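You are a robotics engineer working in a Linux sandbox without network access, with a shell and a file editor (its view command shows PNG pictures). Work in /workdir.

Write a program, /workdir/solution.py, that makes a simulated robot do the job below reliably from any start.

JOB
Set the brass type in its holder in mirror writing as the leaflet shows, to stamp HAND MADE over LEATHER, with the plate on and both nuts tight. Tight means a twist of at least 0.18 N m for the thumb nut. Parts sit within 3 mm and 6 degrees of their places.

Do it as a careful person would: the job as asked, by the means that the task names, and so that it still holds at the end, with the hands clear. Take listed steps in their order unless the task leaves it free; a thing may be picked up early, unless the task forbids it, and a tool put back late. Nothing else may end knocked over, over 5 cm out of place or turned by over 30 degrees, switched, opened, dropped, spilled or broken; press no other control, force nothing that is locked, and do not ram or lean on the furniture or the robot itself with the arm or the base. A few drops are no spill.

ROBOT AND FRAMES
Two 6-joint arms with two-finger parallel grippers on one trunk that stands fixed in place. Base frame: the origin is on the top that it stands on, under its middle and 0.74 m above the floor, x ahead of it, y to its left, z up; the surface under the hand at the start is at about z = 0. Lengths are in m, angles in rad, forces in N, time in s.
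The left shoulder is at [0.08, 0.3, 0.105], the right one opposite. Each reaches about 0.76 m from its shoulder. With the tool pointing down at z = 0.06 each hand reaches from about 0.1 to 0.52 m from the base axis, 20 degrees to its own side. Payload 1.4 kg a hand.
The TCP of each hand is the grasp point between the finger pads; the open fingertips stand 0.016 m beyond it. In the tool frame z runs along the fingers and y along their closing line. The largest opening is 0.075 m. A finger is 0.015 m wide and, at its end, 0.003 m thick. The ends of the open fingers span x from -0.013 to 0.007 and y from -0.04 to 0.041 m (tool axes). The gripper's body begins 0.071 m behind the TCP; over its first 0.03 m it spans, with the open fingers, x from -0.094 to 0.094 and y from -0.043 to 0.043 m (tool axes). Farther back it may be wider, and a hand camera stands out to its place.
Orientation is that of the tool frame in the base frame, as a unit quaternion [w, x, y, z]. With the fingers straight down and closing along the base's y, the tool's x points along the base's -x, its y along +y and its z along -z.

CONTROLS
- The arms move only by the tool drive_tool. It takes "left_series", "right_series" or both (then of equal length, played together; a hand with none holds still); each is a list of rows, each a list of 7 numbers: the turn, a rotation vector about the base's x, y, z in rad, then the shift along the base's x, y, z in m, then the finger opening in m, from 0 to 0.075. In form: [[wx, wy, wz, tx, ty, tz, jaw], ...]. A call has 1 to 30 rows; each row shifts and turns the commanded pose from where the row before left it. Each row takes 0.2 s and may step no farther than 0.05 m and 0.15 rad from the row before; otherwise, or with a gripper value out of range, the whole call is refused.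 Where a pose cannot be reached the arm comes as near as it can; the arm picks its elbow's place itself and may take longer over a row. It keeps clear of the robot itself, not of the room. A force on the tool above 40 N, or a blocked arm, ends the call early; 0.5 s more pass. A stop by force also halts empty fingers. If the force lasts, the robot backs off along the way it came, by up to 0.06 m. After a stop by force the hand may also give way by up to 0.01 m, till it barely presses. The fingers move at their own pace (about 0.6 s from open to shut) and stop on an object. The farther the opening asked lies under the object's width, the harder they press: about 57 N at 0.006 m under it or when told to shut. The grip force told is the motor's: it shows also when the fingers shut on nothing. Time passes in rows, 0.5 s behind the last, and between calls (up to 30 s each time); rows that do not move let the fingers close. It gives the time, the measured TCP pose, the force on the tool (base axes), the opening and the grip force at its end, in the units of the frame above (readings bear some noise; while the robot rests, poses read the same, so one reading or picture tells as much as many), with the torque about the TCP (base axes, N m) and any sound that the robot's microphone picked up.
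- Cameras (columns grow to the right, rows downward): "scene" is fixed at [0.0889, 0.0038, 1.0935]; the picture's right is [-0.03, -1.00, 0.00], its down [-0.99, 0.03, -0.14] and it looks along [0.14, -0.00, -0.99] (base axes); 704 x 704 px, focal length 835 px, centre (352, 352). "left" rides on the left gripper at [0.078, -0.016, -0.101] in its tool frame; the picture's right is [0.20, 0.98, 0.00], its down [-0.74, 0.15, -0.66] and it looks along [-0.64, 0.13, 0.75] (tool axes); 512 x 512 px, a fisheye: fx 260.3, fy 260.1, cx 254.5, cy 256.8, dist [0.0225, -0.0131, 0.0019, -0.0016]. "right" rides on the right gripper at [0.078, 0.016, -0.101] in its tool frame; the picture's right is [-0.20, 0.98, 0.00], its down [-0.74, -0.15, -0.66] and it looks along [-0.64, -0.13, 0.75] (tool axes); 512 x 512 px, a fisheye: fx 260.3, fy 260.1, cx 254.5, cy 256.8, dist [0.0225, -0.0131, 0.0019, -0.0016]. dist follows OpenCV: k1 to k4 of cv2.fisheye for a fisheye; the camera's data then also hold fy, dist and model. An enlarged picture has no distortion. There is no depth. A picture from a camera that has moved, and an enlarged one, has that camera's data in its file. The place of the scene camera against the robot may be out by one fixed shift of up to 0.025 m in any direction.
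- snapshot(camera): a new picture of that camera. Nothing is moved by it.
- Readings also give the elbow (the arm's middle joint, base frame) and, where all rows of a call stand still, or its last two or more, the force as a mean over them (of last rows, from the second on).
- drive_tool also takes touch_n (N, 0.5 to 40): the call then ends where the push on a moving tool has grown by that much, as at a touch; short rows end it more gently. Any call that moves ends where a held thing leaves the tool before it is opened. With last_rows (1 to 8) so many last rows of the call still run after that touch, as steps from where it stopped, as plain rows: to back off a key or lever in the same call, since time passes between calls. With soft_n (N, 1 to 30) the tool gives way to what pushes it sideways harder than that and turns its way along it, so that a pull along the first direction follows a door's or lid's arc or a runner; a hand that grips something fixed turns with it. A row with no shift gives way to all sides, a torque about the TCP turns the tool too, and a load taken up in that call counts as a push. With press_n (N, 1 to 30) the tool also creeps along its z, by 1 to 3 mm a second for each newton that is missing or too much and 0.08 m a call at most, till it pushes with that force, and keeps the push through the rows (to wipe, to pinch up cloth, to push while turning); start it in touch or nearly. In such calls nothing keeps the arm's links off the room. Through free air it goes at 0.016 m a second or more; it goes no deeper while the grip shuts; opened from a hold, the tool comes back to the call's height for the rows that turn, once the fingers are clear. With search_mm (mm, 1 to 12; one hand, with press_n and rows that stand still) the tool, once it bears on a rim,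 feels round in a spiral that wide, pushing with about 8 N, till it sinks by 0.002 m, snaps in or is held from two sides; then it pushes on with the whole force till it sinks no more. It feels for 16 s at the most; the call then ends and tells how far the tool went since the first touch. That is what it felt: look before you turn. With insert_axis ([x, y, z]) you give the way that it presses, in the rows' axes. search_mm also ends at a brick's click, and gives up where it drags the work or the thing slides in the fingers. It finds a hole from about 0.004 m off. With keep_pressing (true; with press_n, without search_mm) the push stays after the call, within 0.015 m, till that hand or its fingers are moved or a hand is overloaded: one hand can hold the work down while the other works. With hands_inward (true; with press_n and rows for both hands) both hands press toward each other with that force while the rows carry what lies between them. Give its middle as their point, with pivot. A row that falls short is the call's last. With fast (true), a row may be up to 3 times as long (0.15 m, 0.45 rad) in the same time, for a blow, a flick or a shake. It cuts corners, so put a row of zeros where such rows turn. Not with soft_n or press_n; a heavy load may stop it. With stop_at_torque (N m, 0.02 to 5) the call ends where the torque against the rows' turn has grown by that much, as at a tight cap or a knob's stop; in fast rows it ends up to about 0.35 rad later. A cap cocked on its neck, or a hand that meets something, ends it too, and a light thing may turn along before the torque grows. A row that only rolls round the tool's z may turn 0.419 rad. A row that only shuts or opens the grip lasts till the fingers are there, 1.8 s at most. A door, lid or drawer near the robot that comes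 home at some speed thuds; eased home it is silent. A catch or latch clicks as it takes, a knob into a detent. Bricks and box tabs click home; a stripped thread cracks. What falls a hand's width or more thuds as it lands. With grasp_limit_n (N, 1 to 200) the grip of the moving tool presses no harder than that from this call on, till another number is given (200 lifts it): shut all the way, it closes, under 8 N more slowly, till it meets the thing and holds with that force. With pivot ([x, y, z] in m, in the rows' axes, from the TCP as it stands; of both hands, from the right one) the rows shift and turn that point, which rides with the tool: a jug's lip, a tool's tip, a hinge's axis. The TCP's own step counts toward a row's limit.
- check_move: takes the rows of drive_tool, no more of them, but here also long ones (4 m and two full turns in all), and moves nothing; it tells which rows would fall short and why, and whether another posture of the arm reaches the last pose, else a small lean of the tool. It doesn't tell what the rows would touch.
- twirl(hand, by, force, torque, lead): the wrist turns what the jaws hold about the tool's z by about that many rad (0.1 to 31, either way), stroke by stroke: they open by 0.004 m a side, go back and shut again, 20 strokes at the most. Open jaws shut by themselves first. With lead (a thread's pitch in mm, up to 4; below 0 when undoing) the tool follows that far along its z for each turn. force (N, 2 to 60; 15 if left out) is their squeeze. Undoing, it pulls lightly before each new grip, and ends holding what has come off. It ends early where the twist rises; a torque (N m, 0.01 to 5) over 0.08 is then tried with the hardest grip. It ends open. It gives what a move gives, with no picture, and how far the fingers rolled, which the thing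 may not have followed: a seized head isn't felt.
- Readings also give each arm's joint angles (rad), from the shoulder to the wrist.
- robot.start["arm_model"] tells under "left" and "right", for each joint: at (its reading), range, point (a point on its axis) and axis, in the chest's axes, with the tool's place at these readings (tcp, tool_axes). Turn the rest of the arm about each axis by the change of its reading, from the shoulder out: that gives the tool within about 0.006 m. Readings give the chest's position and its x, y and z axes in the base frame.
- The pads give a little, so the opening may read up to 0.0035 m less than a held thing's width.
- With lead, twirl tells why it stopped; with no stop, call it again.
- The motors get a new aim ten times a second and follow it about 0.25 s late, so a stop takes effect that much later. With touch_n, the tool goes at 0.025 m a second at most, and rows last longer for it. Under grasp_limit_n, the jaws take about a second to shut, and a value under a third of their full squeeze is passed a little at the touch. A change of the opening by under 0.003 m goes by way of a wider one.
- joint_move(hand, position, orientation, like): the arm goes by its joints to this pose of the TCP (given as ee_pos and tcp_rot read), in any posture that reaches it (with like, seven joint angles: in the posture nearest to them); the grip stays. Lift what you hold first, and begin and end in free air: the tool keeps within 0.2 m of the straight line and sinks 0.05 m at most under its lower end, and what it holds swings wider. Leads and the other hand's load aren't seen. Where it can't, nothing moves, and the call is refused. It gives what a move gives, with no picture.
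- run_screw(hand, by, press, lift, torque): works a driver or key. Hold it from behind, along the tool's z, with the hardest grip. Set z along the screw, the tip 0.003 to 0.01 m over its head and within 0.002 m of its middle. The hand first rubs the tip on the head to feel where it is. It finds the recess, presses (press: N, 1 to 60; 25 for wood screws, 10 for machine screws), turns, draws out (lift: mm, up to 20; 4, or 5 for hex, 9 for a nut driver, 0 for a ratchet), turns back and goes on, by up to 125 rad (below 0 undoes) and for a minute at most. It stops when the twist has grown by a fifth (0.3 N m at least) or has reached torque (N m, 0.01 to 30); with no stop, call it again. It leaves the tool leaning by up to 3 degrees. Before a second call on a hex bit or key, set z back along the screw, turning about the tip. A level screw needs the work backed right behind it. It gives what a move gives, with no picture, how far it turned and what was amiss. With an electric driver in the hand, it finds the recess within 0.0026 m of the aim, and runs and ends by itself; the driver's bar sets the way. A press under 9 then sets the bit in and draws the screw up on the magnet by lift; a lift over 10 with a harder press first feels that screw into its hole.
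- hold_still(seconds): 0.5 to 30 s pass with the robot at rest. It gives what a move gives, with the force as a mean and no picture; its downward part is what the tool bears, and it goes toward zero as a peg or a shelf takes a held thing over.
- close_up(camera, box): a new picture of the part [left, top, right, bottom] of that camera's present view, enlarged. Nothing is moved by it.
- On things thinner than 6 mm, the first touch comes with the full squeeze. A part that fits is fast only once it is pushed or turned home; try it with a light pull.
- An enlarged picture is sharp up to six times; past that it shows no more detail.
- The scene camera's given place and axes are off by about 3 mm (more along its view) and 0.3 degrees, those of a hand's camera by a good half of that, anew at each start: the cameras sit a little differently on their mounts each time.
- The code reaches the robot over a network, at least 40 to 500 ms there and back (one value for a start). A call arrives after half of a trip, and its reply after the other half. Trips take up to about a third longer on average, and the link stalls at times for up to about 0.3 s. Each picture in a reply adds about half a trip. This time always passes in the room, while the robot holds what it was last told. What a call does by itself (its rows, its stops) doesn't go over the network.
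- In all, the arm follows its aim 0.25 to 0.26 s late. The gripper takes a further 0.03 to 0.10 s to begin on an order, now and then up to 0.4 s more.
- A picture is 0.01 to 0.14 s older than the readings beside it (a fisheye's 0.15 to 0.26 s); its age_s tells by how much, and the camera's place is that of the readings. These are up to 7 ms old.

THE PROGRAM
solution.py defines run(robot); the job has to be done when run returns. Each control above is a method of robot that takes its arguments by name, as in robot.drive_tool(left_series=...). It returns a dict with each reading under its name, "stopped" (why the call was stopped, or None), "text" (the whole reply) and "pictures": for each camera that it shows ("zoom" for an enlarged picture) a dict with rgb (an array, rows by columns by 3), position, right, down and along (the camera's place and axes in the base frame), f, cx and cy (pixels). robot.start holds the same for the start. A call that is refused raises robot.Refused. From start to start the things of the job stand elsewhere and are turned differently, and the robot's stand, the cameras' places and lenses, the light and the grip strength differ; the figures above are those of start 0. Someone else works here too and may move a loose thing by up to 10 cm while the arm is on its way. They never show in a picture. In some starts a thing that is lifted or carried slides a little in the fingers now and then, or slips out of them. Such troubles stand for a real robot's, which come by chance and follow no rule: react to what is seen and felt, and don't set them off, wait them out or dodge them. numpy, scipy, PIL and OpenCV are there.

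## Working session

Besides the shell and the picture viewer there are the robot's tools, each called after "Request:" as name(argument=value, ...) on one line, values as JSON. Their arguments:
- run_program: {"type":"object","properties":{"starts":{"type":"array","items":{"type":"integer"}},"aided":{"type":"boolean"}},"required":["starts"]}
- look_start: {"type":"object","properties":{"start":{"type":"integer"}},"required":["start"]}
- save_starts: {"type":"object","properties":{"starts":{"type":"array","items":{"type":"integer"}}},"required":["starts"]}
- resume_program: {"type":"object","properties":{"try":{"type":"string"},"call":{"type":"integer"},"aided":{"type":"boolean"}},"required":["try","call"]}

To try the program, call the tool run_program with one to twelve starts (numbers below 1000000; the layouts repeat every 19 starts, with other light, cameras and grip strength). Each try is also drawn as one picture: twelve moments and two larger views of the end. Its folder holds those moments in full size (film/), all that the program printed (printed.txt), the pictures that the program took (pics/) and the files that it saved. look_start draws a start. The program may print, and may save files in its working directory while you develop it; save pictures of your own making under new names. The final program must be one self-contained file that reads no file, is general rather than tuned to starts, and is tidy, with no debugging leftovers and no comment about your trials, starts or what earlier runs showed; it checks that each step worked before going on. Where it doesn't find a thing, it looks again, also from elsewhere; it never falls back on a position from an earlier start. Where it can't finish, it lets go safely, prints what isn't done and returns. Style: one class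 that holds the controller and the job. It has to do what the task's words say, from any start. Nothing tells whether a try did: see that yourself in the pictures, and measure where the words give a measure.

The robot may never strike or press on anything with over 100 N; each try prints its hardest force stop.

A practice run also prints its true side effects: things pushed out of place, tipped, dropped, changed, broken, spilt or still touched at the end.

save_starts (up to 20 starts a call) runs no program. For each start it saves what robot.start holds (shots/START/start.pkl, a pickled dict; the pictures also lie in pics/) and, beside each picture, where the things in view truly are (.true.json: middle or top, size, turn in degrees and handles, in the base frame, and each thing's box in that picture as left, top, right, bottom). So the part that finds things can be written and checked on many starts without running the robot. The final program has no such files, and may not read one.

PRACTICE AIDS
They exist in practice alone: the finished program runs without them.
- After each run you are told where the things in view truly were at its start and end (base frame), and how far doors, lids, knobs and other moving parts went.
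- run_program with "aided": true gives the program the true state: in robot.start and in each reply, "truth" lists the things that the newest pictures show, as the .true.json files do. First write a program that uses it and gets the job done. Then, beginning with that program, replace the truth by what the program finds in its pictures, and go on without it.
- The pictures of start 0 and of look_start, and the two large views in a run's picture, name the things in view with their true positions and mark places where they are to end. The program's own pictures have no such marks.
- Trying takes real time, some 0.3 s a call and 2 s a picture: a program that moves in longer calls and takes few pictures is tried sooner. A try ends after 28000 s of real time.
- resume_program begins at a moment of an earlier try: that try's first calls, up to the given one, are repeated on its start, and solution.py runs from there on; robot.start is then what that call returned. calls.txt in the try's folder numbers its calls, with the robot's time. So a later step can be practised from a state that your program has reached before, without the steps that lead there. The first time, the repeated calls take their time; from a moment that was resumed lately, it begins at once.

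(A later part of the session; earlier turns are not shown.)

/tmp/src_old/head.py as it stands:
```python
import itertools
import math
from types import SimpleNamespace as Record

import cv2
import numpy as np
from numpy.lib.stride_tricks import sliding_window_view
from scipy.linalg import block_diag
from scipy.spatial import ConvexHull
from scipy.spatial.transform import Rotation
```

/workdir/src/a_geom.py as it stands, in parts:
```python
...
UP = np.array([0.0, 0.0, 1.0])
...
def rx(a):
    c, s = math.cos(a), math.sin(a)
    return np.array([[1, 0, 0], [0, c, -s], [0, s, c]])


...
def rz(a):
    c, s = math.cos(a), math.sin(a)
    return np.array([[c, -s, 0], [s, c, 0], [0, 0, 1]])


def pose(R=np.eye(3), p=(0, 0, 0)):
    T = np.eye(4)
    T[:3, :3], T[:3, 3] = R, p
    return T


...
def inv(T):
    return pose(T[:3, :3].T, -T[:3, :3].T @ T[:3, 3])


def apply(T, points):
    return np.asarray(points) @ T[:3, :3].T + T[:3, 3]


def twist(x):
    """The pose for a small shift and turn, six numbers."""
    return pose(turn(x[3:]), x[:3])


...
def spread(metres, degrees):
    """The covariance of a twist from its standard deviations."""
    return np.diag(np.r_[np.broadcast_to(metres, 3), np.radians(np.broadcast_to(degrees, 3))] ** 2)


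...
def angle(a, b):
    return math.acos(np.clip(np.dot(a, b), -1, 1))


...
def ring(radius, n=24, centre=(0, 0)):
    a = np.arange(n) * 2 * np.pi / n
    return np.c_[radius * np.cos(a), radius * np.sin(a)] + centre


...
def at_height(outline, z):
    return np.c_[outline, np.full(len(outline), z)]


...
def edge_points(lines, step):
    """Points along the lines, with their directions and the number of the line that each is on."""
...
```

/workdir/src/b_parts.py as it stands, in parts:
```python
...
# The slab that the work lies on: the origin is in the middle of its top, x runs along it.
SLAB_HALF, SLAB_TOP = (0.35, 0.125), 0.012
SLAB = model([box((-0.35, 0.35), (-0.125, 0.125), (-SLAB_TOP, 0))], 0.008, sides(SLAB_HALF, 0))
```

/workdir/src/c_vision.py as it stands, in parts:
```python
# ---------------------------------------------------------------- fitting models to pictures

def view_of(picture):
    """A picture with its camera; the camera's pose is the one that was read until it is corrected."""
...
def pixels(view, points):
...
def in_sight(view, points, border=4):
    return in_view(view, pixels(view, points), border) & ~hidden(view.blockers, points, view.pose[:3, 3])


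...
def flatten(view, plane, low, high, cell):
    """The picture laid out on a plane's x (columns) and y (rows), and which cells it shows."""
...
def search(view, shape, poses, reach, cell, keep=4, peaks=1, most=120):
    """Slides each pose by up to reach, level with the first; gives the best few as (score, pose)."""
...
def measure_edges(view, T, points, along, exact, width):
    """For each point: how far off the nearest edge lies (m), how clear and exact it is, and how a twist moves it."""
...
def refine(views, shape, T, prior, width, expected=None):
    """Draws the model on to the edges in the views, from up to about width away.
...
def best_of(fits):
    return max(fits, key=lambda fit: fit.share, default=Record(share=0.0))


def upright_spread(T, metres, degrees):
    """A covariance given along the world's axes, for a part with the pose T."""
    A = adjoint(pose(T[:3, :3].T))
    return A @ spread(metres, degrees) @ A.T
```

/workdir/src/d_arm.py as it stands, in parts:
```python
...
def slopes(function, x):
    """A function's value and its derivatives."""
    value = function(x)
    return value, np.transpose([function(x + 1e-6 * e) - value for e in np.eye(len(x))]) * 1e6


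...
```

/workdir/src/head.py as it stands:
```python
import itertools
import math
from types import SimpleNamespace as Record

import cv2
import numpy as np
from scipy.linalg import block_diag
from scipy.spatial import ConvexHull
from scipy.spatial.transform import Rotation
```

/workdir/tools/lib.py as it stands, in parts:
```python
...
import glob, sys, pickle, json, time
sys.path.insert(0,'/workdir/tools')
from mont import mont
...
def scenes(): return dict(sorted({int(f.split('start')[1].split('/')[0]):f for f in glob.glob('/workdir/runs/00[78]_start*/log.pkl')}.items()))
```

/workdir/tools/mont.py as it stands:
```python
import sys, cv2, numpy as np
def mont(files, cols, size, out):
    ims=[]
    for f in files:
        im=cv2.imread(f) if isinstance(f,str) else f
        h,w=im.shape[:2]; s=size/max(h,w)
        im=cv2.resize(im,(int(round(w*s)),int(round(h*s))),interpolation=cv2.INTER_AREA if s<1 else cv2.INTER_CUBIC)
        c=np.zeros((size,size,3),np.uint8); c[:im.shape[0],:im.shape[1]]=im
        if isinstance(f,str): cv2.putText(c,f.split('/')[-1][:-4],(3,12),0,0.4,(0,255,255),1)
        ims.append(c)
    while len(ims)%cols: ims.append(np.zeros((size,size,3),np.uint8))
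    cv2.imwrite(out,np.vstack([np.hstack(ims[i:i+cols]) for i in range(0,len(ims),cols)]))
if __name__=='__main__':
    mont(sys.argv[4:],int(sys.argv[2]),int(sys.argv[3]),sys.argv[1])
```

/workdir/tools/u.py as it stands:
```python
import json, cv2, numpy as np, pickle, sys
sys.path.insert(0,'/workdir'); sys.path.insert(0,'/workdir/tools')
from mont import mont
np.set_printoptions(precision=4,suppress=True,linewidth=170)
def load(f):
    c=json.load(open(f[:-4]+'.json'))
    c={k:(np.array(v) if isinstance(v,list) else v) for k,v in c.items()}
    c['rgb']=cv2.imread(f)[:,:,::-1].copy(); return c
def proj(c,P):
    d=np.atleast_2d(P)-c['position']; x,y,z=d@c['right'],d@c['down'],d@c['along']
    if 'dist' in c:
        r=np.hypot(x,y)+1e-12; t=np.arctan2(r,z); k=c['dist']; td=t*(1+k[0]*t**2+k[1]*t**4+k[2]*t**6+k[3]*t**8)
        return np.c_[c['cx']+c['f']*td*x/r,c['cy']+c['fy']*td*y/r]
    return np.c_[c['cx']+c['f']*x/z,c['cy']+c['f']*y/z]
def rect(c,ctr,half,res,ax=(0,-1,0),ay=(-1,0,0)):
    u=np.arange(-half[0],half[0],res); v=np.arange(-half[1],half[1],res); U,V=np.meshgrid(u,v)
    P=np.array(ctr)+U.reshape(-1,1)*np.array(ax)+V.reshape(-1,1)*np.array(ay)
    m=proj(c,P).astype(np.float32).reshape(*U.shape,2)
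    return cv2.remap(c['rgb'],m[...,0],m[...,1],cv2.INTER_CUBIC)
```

View /tmp/a.png

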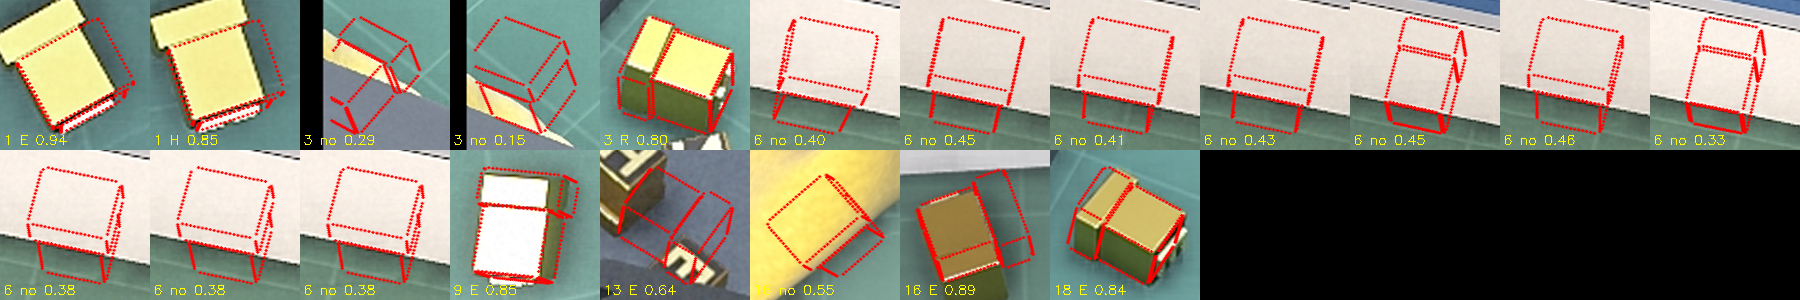

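```bash
cd /workdir; cat > /tmp/v3.py <<'EOF'
import sys; sys.path.insert(0,'/workdir/tools')
from lib import *
O=pickle.load(open('/tmp/v2.pkl','rb')); CAM={}; ims=[]; res=[]
for s,fn in scenes().items():
    L=pickle.load(open(fn,'rb')); v=view_of(L['snap']['pictures']['scene']); tiles=[view_of(t[2]) for t in L['tiles']]
    P=[];U=[]
    for T,l,t,C in O[s]:
        if t and t['tilt']==0 and l:
            p=apply(inv(C),T[:3,3]); U.append(p[:2]/p[2]); P.append([*t['centre'][:2],.0125+(.012 if t['centre'][2]>.02 else 0)])
    P,U=np.array(P),np.array(U); x=np.zeros(6); pr=np.linalg.inv(spread(.02,.3))
    def f(x): p=apply(inv(v.read@twist(x)),P); return (p[:,:2]/p[:,2:]-U).ravel()/.0004
    for _ in range(8):
        e,J=slopes(f,x); w=1/(1+(e/2)**2); x-=np.linalg.solve(J.T@(J*w[:,None])+pr,J.T@(w*e)+pr@x)
    C=v.read@twist(x); CAM[s]=C
    for t in tiles+[v]: t.pose=C
    H=L['start']['truth'][0]; 
    if H['yaw']!=-90: print(s,(C[:3,3]-v.read[:3,3]).round(4)); continue
    H=pose(rz(-np.pi/2),[*H['centre'][:2],SLAB_TOP]); row=[]
    for line in ([(-.33,.18,0),(.33,.18,0)],[(-.33,-.07,0),(.33,-.07,0)],[(-.35,-.06,0),(-.35,.17,0)],[(.35,-.06,0),(.35,.17,0)]):
        p,a,_=edge_points([np.array(line,float)],.004); os_=[]
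        for t in tiles:
            k=in_sight(t,apply(H,p)); o,c,_,J=measure_edges(t,H,p[k],a[k],np.ones(k.sum()),.002); os_+=list((o/J[:,int(a[0,0]!=0)])[c>.3])
        row.append(np.median(os_)*1e3 if os_ else np.nan)
    print(s,(C[:3,3]-v.read[:3,3]).round(4),np.degrees(x[3:]).round(2),np.median(abs(e)).round(2),np.round(row,1)); res.append(row)
    if s in (3,10,4,18):
        im=np.ascontiguousarray(v.rgb[:,:,::-1])
        B=[(-.21,.228,-.012),(.21,.228,-.012),(.21,.228+.297*np.sin(.45),-.012+.297*np.cos(.45)),(-.21,.228+.297*np.sin(.45),-.012+.297*np.cos(.45))]
        cv2.polylines(im,[pixels(v,apply(H,B)).round().astype(np.int32)],True,(0,0,255))
        for c,r,z in (((0,0),.048,(0,.05)),((0,0),.02,(.3,.5)),((.06,.3),.045,(.0,.14)),((.06,-.3),.045,(0,.14))):
            for h in z: cv2.polylines(im,[pixels(v,at_height(ring(r,24,c),h)).round().astype(np.int32)],True,(0,0,255))
        ims.append(im)
print(np.nanmedian(res,0)); pickle.dump(CAM,open('/tmp/cam.pkl','wb')); mont(ims,2,704,'/tmp/a.png')
EOF
python3 /tmp/v3.py
```

```text
0 [ 0.0094  0.0063 -0.0084] [-0.03 -0.15  0.37] 0.11 [-1.2  0.4  1.  -1.2]
1 [-0.0119 -0.0003 -0.0138] [-0.13 -0.01  0.08] 0.15 [-1.   0.4  1.1 -1.1]
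2 [ 0.0102  0.004  -0.0075] [0.24 0.23 0.01] 0.17 [-0.2  0.2  0.1 -1. ]
3 [ 0.0106 -0.0065 -0.0105] [-0.1   0.09 -0.  ] 0.14 [-1.1  0.1  0.3 -1. ]
4 [ 0.0088  0.0028 -0.0049] [-0.25 -0.13  0.07] 0.14 [-1.2  0.2  0.9 -1.1]
5 [-0.01   -0.0123 -0.0108] [-0.2   0.19  0.03] 0.24 [-1.1  0.4  1.  -1.2]
6 [-0.0016 -0.0083 -0.0067] [-0.   -0.12 -0.34] 0.16 [-1.2  0.2  1.1 -0.9]
7 [ 0.0079  0.0132 -0.008 ]
8 [-0.0044  0.007  -0.0043] [-0.1   0.34  0.27] 0.33 [-1.3  0.4  0.9 -1.5]
9 [-0.0113 -0.0025 -0.009 ] [-0.13  0.04  0.18] 0.17 [-1.2  0.3  1.  -1.1]
10 [-0.0019 -0.0099 -0.0097] [0.12 0.04 0.18] 0.25 [-1.4  0.1  0.4 -1.5]
12 [ 0.0009  0.0136 -0.0039]
13 [ 0.0055  0.0055 -0.0068]
15 [-0.0041  0.0088 -0.0079]
16 [ 0.0027 -0.0123 -0.0088] [-0.13 -0.01 -0.16] 0.11 [-1.   0.3  1.2 -1.1]
18 [-0.0061  0.0098 -0.0048] [0.01 0.21 0.16] 0.2 [-1.3  0.3  0.5 -1.4]
[-1.1815  0.2702  0.928  -1.1355]
```

View /tmp/a.png

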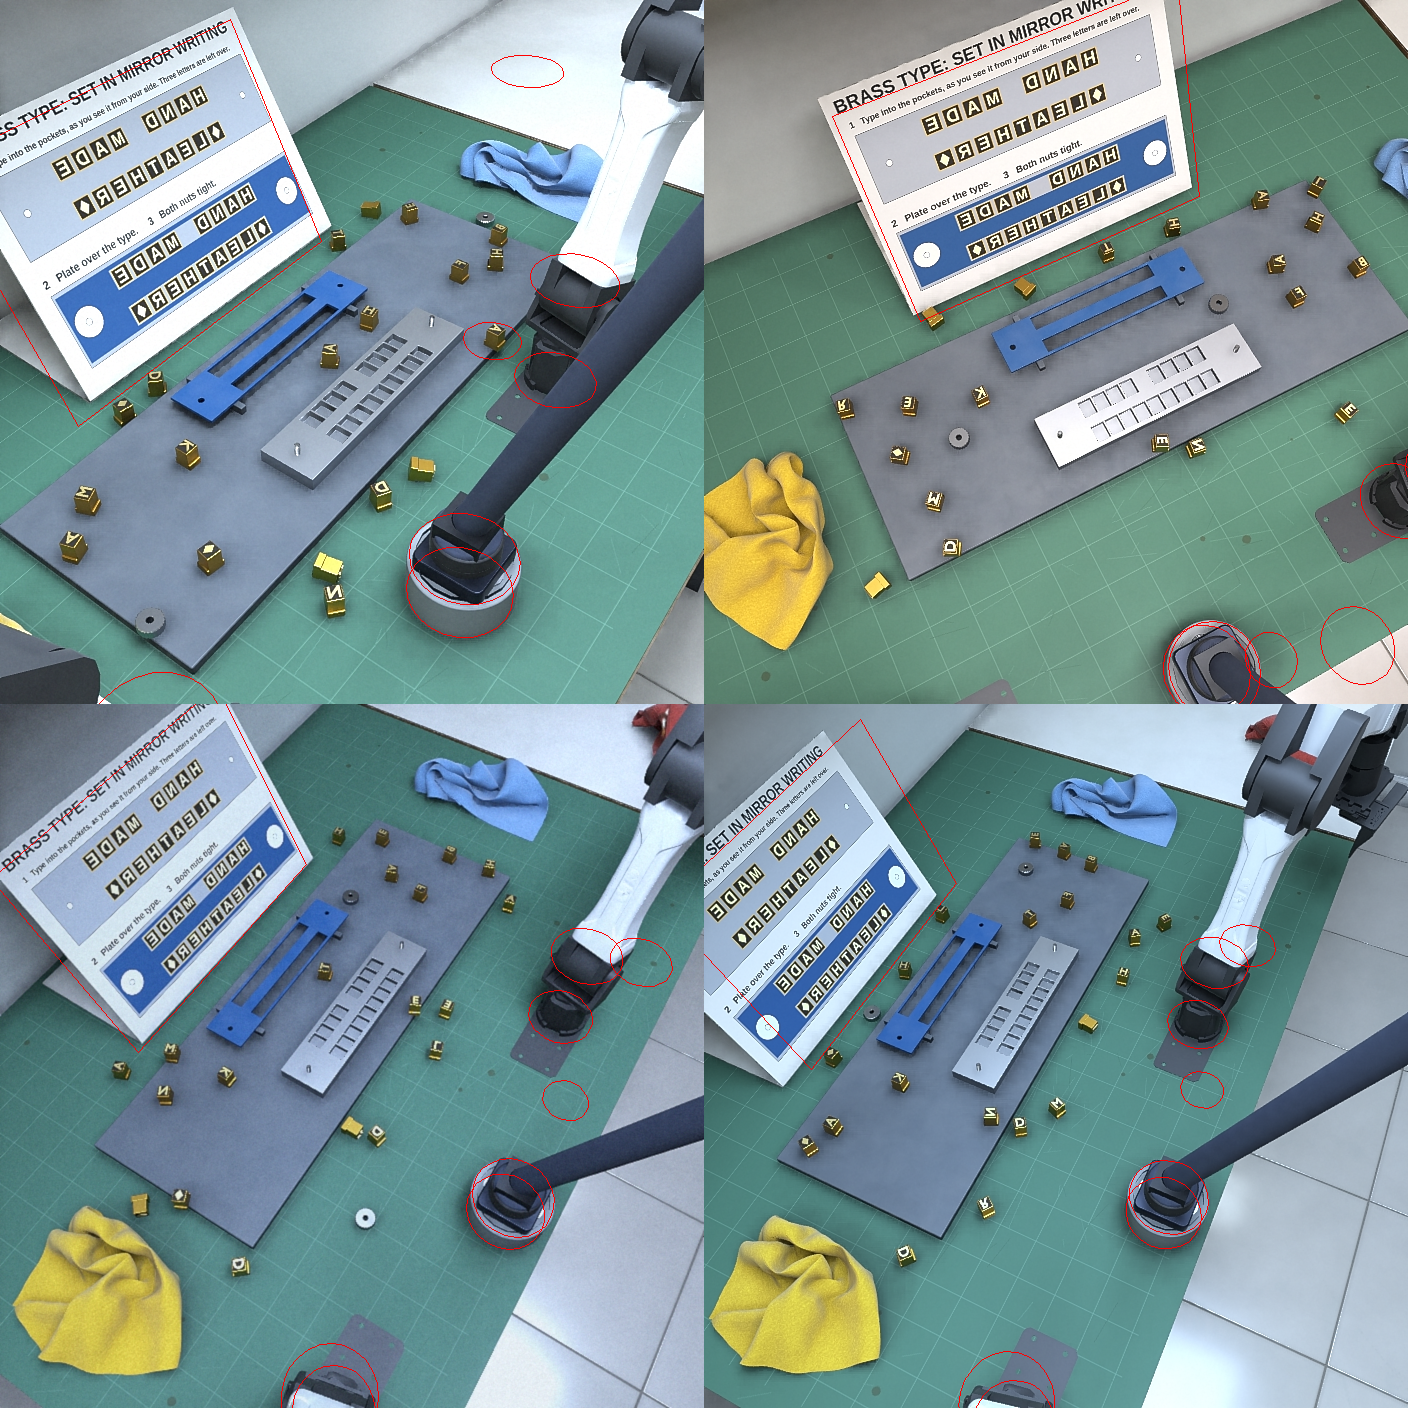

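```bash
cd /workdir; sed -i 's/SLAB_HALF, SLAB_TOP = (0.35, 0.125)/SLAB_HALF, SLAB_TOP = (0.349, 0.1243)/' src/b_parts.py; cat > /tmp/v4.py <<'EOF'
import sys; sys.path.insert(0,'/workdir/tools')
from lib import *
CAM=pickle.load(open('/tmp/cam.pkl','rb')); ims=[]
def leaf(h,w=.21): 
    c=np.array([(-w,0,0),(w,0,0),(w,0,h),(-w,0,h),(-w,0,0)]); return model([],.008,[c[k:k+2] for k in (0,1,3)])
for s,fn in scenes().items():
    L=pickle.load(open(fn,'rb')); v=view_of(L['snap']['pictures']['scene']); v.pose=CAM[s]; S=leaf(.28); H=L['start']['truth'][0]
    r=search(v,S,[pose(rz(a)@rx(-l),(.52,-.05,0)) for a in np.radians(np.arange(-100,-79,2.)) for l in np.arange(.3,.56,.03)],.2,.004)
    f=best_of([refine([v],S,T,upright_spread(T,[.02,.02,1e-4],[.01,3,2]),.005) for _,T in r]); T=f.pose
    print(s,round(f.share,2),T[:3,3]-H['centre'],np.degrees([math.atan2(T[1,0],T[0,0]),angle(T[:3,2],UP)]).round(1))
    if s in (3,8,12,13,15,7):
        im,_=flatten(v,T@pose(rx(np.pi/2)),(-.25,-.03),(.25,.37),.001); im=np.ascontiguousarray(im[::-1,:,::-1]).astype(np.uint8)
        for y in np.arange(0,.36,.05): cv2.line(im,(0,int((.37-y)/.001)),(40,int((.37-y)/.001)),(0,0,255))
        ims.append(im)
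mont(ims,3,500,'/tmp/a.png')
EOF
python3 /tmp/v4.py
```

```text
0 0.96 [ 0.2306  0.0003 -0.027 ] [-90.   27.3]
1 1.0 [ 0.2423 -0.0315 -0.0271] [-88.8  27.5]
2 1.0 [ 0.2314 -0.0001 -0.027 ] [-90.  28.]
3 0.66 [ 0.242  -0.0522 -0.0273] [-91.2  27.5]
4 0.92 [ 0.2424  0.0044 -0.027 ] [-89.2  28.3]
5 1.0 [ 0.2446 -0.0121 -0.0268] [-90.6  27.4]
6 0.99 [ 0.2312 -0.0001 -0.027 ] [-90.   28.1]
7 0.94 [ 0.3149  0.0562 -0.0251] [-89.3  27.5]
8 1.0 [ 0.2331 -0.0117 -0.027 ] [-89.2  28.5]
9 0.97 [ 0.2315  0.0001 -0.027 ] [-90.   28.1]
10 0.97 [ 0.2292 -0.0143 -0.0271] [-91.1  29.1]
12 1.0 [ 0.2013  0.0255 -0.027 ] [-88.5  29.5]
13 0.93 [ 0.3555 -0.0314 -0.024 ] [-88.7  29. ]
15 1.0 [ 0.3439 -0.1029 -0.015 ] [-90.9  28.3]
16 1.0 [ 0.2379  0.0158 -0.0268] [-89.1  27.8]
18 1.0 [ 0.2458  0.0416 -0.0269] [-90.2  29.1]
```

View /tmp/a.png

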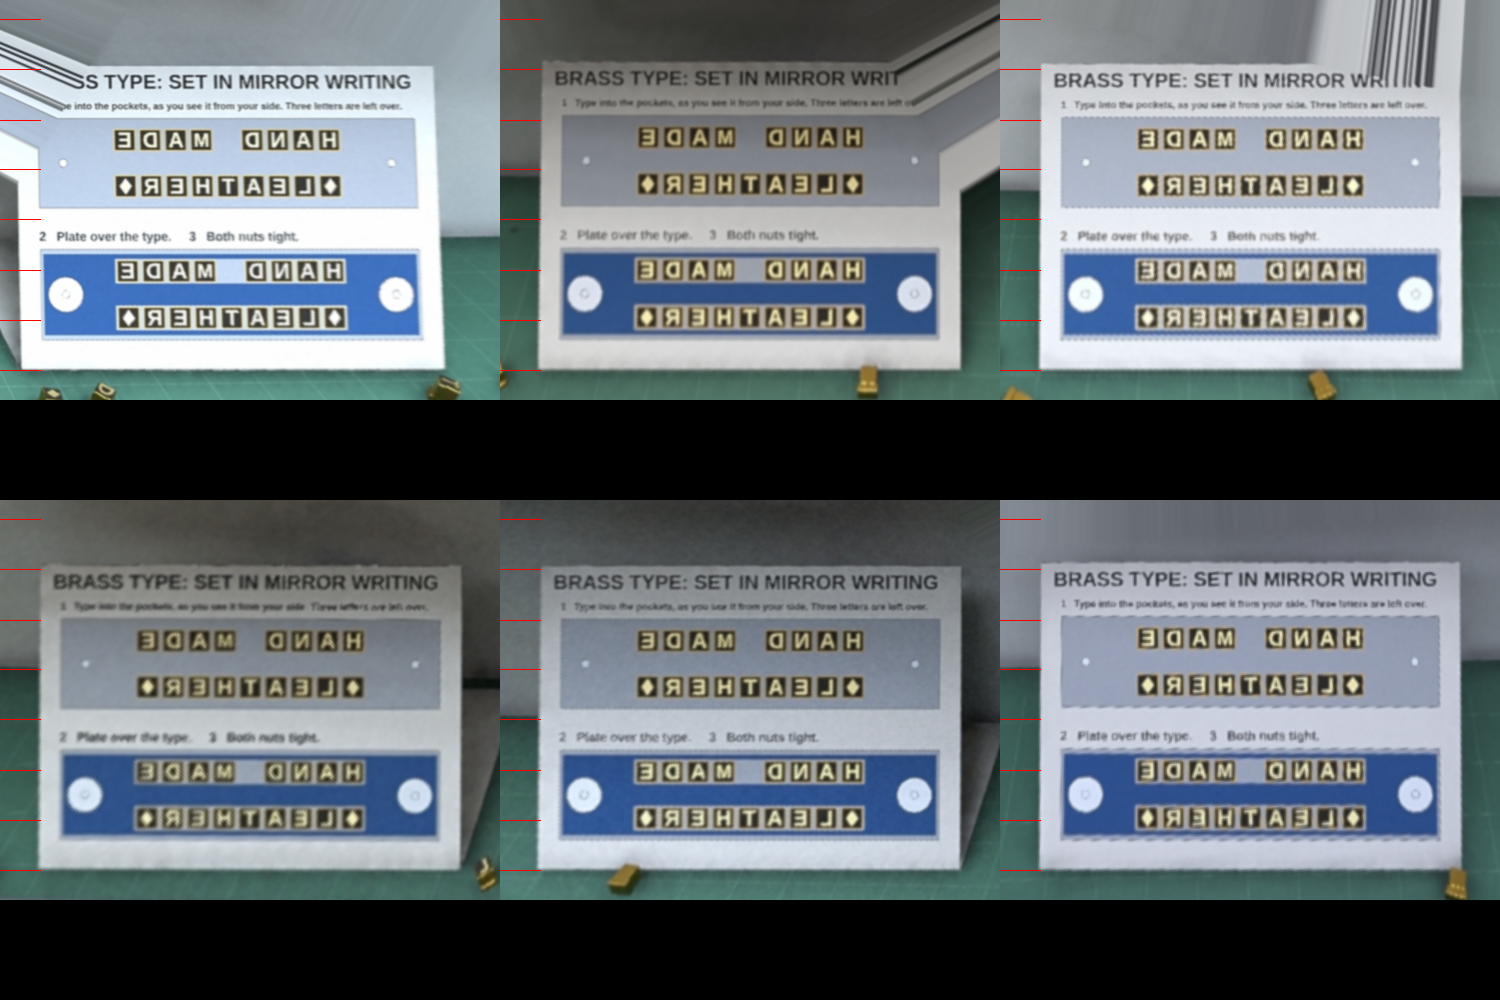

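```bash
cd /workdir && ls -la . src dev tools && wc -l src/*.py && cat src/head.py src/a_geom.py
```

```text
.:
total 116
drwxr-xr-x  9 agent agent  4096 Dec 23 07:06 .
drwxr-xr-x 22 root  root   4096 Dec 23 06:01 ..
-rw-r--r--  1 agent agent  1782 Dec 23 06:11 base_dev.py
drwxr-xr-x  2 agent agent  4096 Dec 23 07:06 dev
-rw-r--r--  1 agent agent  1593 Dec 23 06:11 e1.py
-rw-r--r--  1 agent agent  2663 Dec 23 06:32 e2.py
-rw-r--r--  1 agent agent  1618 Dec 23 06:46 e3.py
-rw-r--r--  1 agent agent  2071 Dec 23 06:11 kin.py
drwxr-xr-x  2 agent agent  4096 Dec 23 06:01 pics
drwxr-xr-x 27 agent agent  4096 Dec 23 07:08 runs
drwxr-xr-x 21 agent agent  4096 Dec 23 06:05 shots
-rw-r--r--  1 agent agent 24942 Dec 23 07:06 solution.py
drwxr-xr-x  2 agent agent  4096 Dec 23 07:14 src
drwxr-xr-x  3 agent agent  4096 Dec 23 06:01 start0
drwxr-xr-x  2 agent agent  4096 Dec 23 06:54 tools
-rw-r--r--  1 agent agent  2203 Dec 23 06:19 trk.py
-rw-r--r--  1 agent agent 20859 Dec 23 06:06 truth_all.txt

dev:
total 12
drwxr-xr-x 2 agent agent 4096 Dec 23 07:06 .
drwxr-xr-x 9 agent agent 4096 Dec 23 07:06 ..
-rw-r--r-- 1 agent agent 1235 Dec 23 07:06 collect.py

src:
total 56
drwxr-xr-x 2 agent agent 4096 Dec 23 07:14 .
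drwxr-xr-x 9 agent agent 4096 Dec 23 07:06 ..
-rw-r--r-- 1 agent agent 5786 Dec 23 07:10 a_geom.py
-rw-r--r-- 1 agent agent 4531 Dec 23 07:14 b_parts.py
-rw-r--r-- 1 agent agent 9083 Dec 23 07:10 c_vision.py
-rw-r--r-- 1 agent agent 4530 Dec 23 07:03 d_arm.py
-rw-r--r-- 1 agent agent 4187 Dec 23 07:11 e_find.py
-rw-r--r-- 1 agent agent  224 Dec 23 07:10 head.py

tools:
total 20
drwxr-xr-x 2 agent agent 4096 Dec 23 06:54 .
drwxr-xr-x 9 agent agent 4096 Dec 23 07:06 ..
-rw-r--r-- 1 agent agent 1365 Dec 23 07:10 lib.py
-rw-r--r-- 1 agent agent  753 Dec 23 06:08 mont.py
-rw-r--r-- 1 agent agent 1067 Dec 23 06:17 u.py
  182 src/a_geom.py
   65 src/b_parts.py
  181 src/c_vision.py
   98 src/d_arm.py
   87 src/e_find.py
   11 src/head.py
  624 total
import itertools
import math
from types import SimpleNamespace as Record

import cv2
import numpy as np
from scipy.linalg import block_diag
from scipy.spatial import ConvexHull
from scipy.spatial.transform import Rotation


# ---------------------------------------------------------------- frames and solids

UP = np.array([0.0, 0.0, 1.0])
DOWN = np.diag([-1.0, 1.0, -1.0])       # the tool with its fingers straight down


def turn(vector):
    return cv2.Rodrigues(np.asarray(vector, float))[0]


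def turn_of(R):
    return Rotation.from_matrix(R).as_rotvec()


def rx(a):
    c, s = math.cos(a), math.sin(a)
    return np.array([[1, 0, 0], [0, c, -s], [0, s, c]])


def ry(a):
    c, s = math.cos(a), math.sin(a)
    return np.array([[c, 0, s], [0, 1, 0], [-s, 0, c]])


def rz(a):
    c, s = math.cos(a), math.sin(a)
    return np.array([[c, -s, 0], [s, c, 0], [0, 0, 1]])


def pose(R=np.eye(3), p=(0, 0, 0)):
    T = np.eye(4)
    T[:3, :3], T[:3, 3] = R, p
    return T


def shift(x=0.0, y=0.0, z=0.0):
    return pose(p=(x, y, z))


def inv(T):
    return pose(T[:3, :3].T, -T[:3, :3].T @ T[:3, 3])


def apply(T, points):
    return np.asarray(points) @ T[:3, :3].T + T[:3, 3]


def twist(x):
    """The pose for a small shift and turn, six numbers."""
    return pose(turn(x[3:]), x[:3])


def twist_of(T):
    return np.r_[T[:3, 3], turn_of(T[:3, :3])]


def adjoint(T):
    """Carries a twist given in the frame T out into the frame that T is given in."""
    R, A = T[:3, :3], np.zeros((6, 6))
    A[:3, :3] = A[3:, 3:] = R
    A[:3, 3:] = np.cross(T[:3, 3], R.T).T
    return A


def spread(metres, degrees):
    """The covariance of a twist from its standard deviations."""
    return np.diag(np.r_[np.broadcast_to(metres, 3), np.radians(np.broadcast_to(degrees, 3))] ** 2)


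def unit(v):
    return v / (np.linalg.norm(v, axis=-1, keepdims=True) + 1e-12)


def apart(A, B):
    return float(np.linalg.norm(A[:3, 3] - B[:3, 3]))


def angle(a, b):
    return math.acos(np.clip(np.dot(a, b), -1, 1))


def swing(a, b):
    """The least turn that takes the direction a to b."""
    return turn(unit(np.cross(a, b)) * angle(a, b))


def hull(corners):
    """A convex solid, as the rows (normal, offset) of its faces."""
    return np.unique(ConvexHull(np.asarray(corners, float)).equations.round(7), axis=0)


def box_corners(x, y, z):
    return np.array(list(itertools.product(x, y, z)), float)


def box(x, y, z):
    return np.c_[np.r_[-np.eye(3), np.eye(3)], [x[0], y[0], z[0], -x[1], -y[1], -z[1]]]


def ring(radius, n=24, centre=(0, 0)):
    a = np.arange(n) * 2 * np.pi / n
    return np.c_[radius * np.cos(a), radius * np.sin(a)] + centre


def rectangle(half, centre=(0, 0)):
    return np.array([(-1, -1), (1, -1), (1, 1), (-1, 1)]) * half + centre


def at_height(outline, z):
    return np.c_[outline, np.full(len(outline), z)]


def cylinder(radius, z, centre=(0, 0)):
    return hull(np.vstack([at_height(ring(radius, 12, centre), h) for h in z]))


def placed(T, solids, grow=0.0):
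    """The solids, given in the frame T, in the outer frame."""
    back = inv(T)
    return [s @ back - [0, 0, 0, grow] for s in solids]


def distance(solids, points):
    """How far each point is from the nearest solid (below zero inside one)."""
    least = np.full(np.shape(points)[:-1], np.inf)
    for s in solids:
        least = np.minimum(least, (points @ s[:, :3].T + s[:, 3]).max(-1))
    return least


def hidden(solids, points, eye):
    """Which points have one of the solids between them and the eye."""
    out = np.zeros(len(points), bool)
    for s in solids:
        a = points @ s[:, :3].T + s[:, 3]
        b = s[:, :3] @ eye + s[:, 3] - a
        t = -a / np.where(abs(b) < 1e-12, 1e-12, b)
        out |= np.where(b < 0, t, 0).max(1) < np.where(b >= 0, t, 1).min(1)
    return out


def loop(outline, z):
    return at_height(np.r_[outline, outline[:1]], z)


def sides(half, z, centre=(0, 0)):
    """The four sides of a rectangle, without its corners."""
    corners = loop(rectangle(half, centre), z)
    return [np.array([a, b]) + unit(np.array([b - a, a - b])) * 0.0008 for a, b in zip(corners, corners[1:])]


def edge_points(lines, step):
    """Points along the lines, with their directions and the number of the line that each is on."""
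    points, along, owner = [], [], []
    for k, line in enumerate(lines):
        steps = np.diff(line, axis=0)
        ends = np.cumsum(np.linalg.norm(steps, axis=1))
        n = max(1, round(ends[-1] / step))
        s = (np.arange(n) + 0.5) / n * ends[-1]
        i = np.searchsorted(ends, s)
        along.append(unit(steps[i]))
        points.append(line[i + 1] - along[-1] * (ends[i] - s)[:, None])
        owner.append(np.full(n, k))
    return np.vstack(points), np.vstack(along), np.concatenate(owner)


def model(solids, step, sharp, blocks=(), radius=0.0, sunk=(), openings=()):
    """The edges of a part. Blocks have rounded edges; sunk ones show only through an opening at z = 0."""
    rounded, middles = [], []
    for corners in (box_corners(*block) for block in blocks):
        for a, b in itertools.combinations(corners, 2):
            if (a != b).sum() == 1:
                rounded.append(np.array([a, b]) + unit(np.array([b - a, a - b])) * 0.001)
                middles.append(corners.mean(0))
    points, along, owner = edge_points([*rounded, *sharp, *sunk], step)
    kind = np.searchsorted(np.cumsum([len(rounded), len(sharp)]), owner, "right")
    bulge, k = np.zeros_like(points), kind == 0
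    bulge[k] = radius * unit(np.sign(points[k] - np.reshape(middles, (-1, 3))[owner[k]]) * (along[k] == 0))
    shafts = [hull(np.r_[at_height(o, -1.0), at_height(o, 1.0)]) for o in openings]
    nearest = np.argmin([distance([s], points) for s in shafts], axis=0) if shafts else 0
    return Record(points=points - (math.sqrt(2) - 1) * bulge, along=along, bulge=bulge, solids=solids,
                  cores=placed(np.eye(4), solids, -0.0004), shafts=shafts, shaft_of=np.where(kind == 2, nearest, -1))
```

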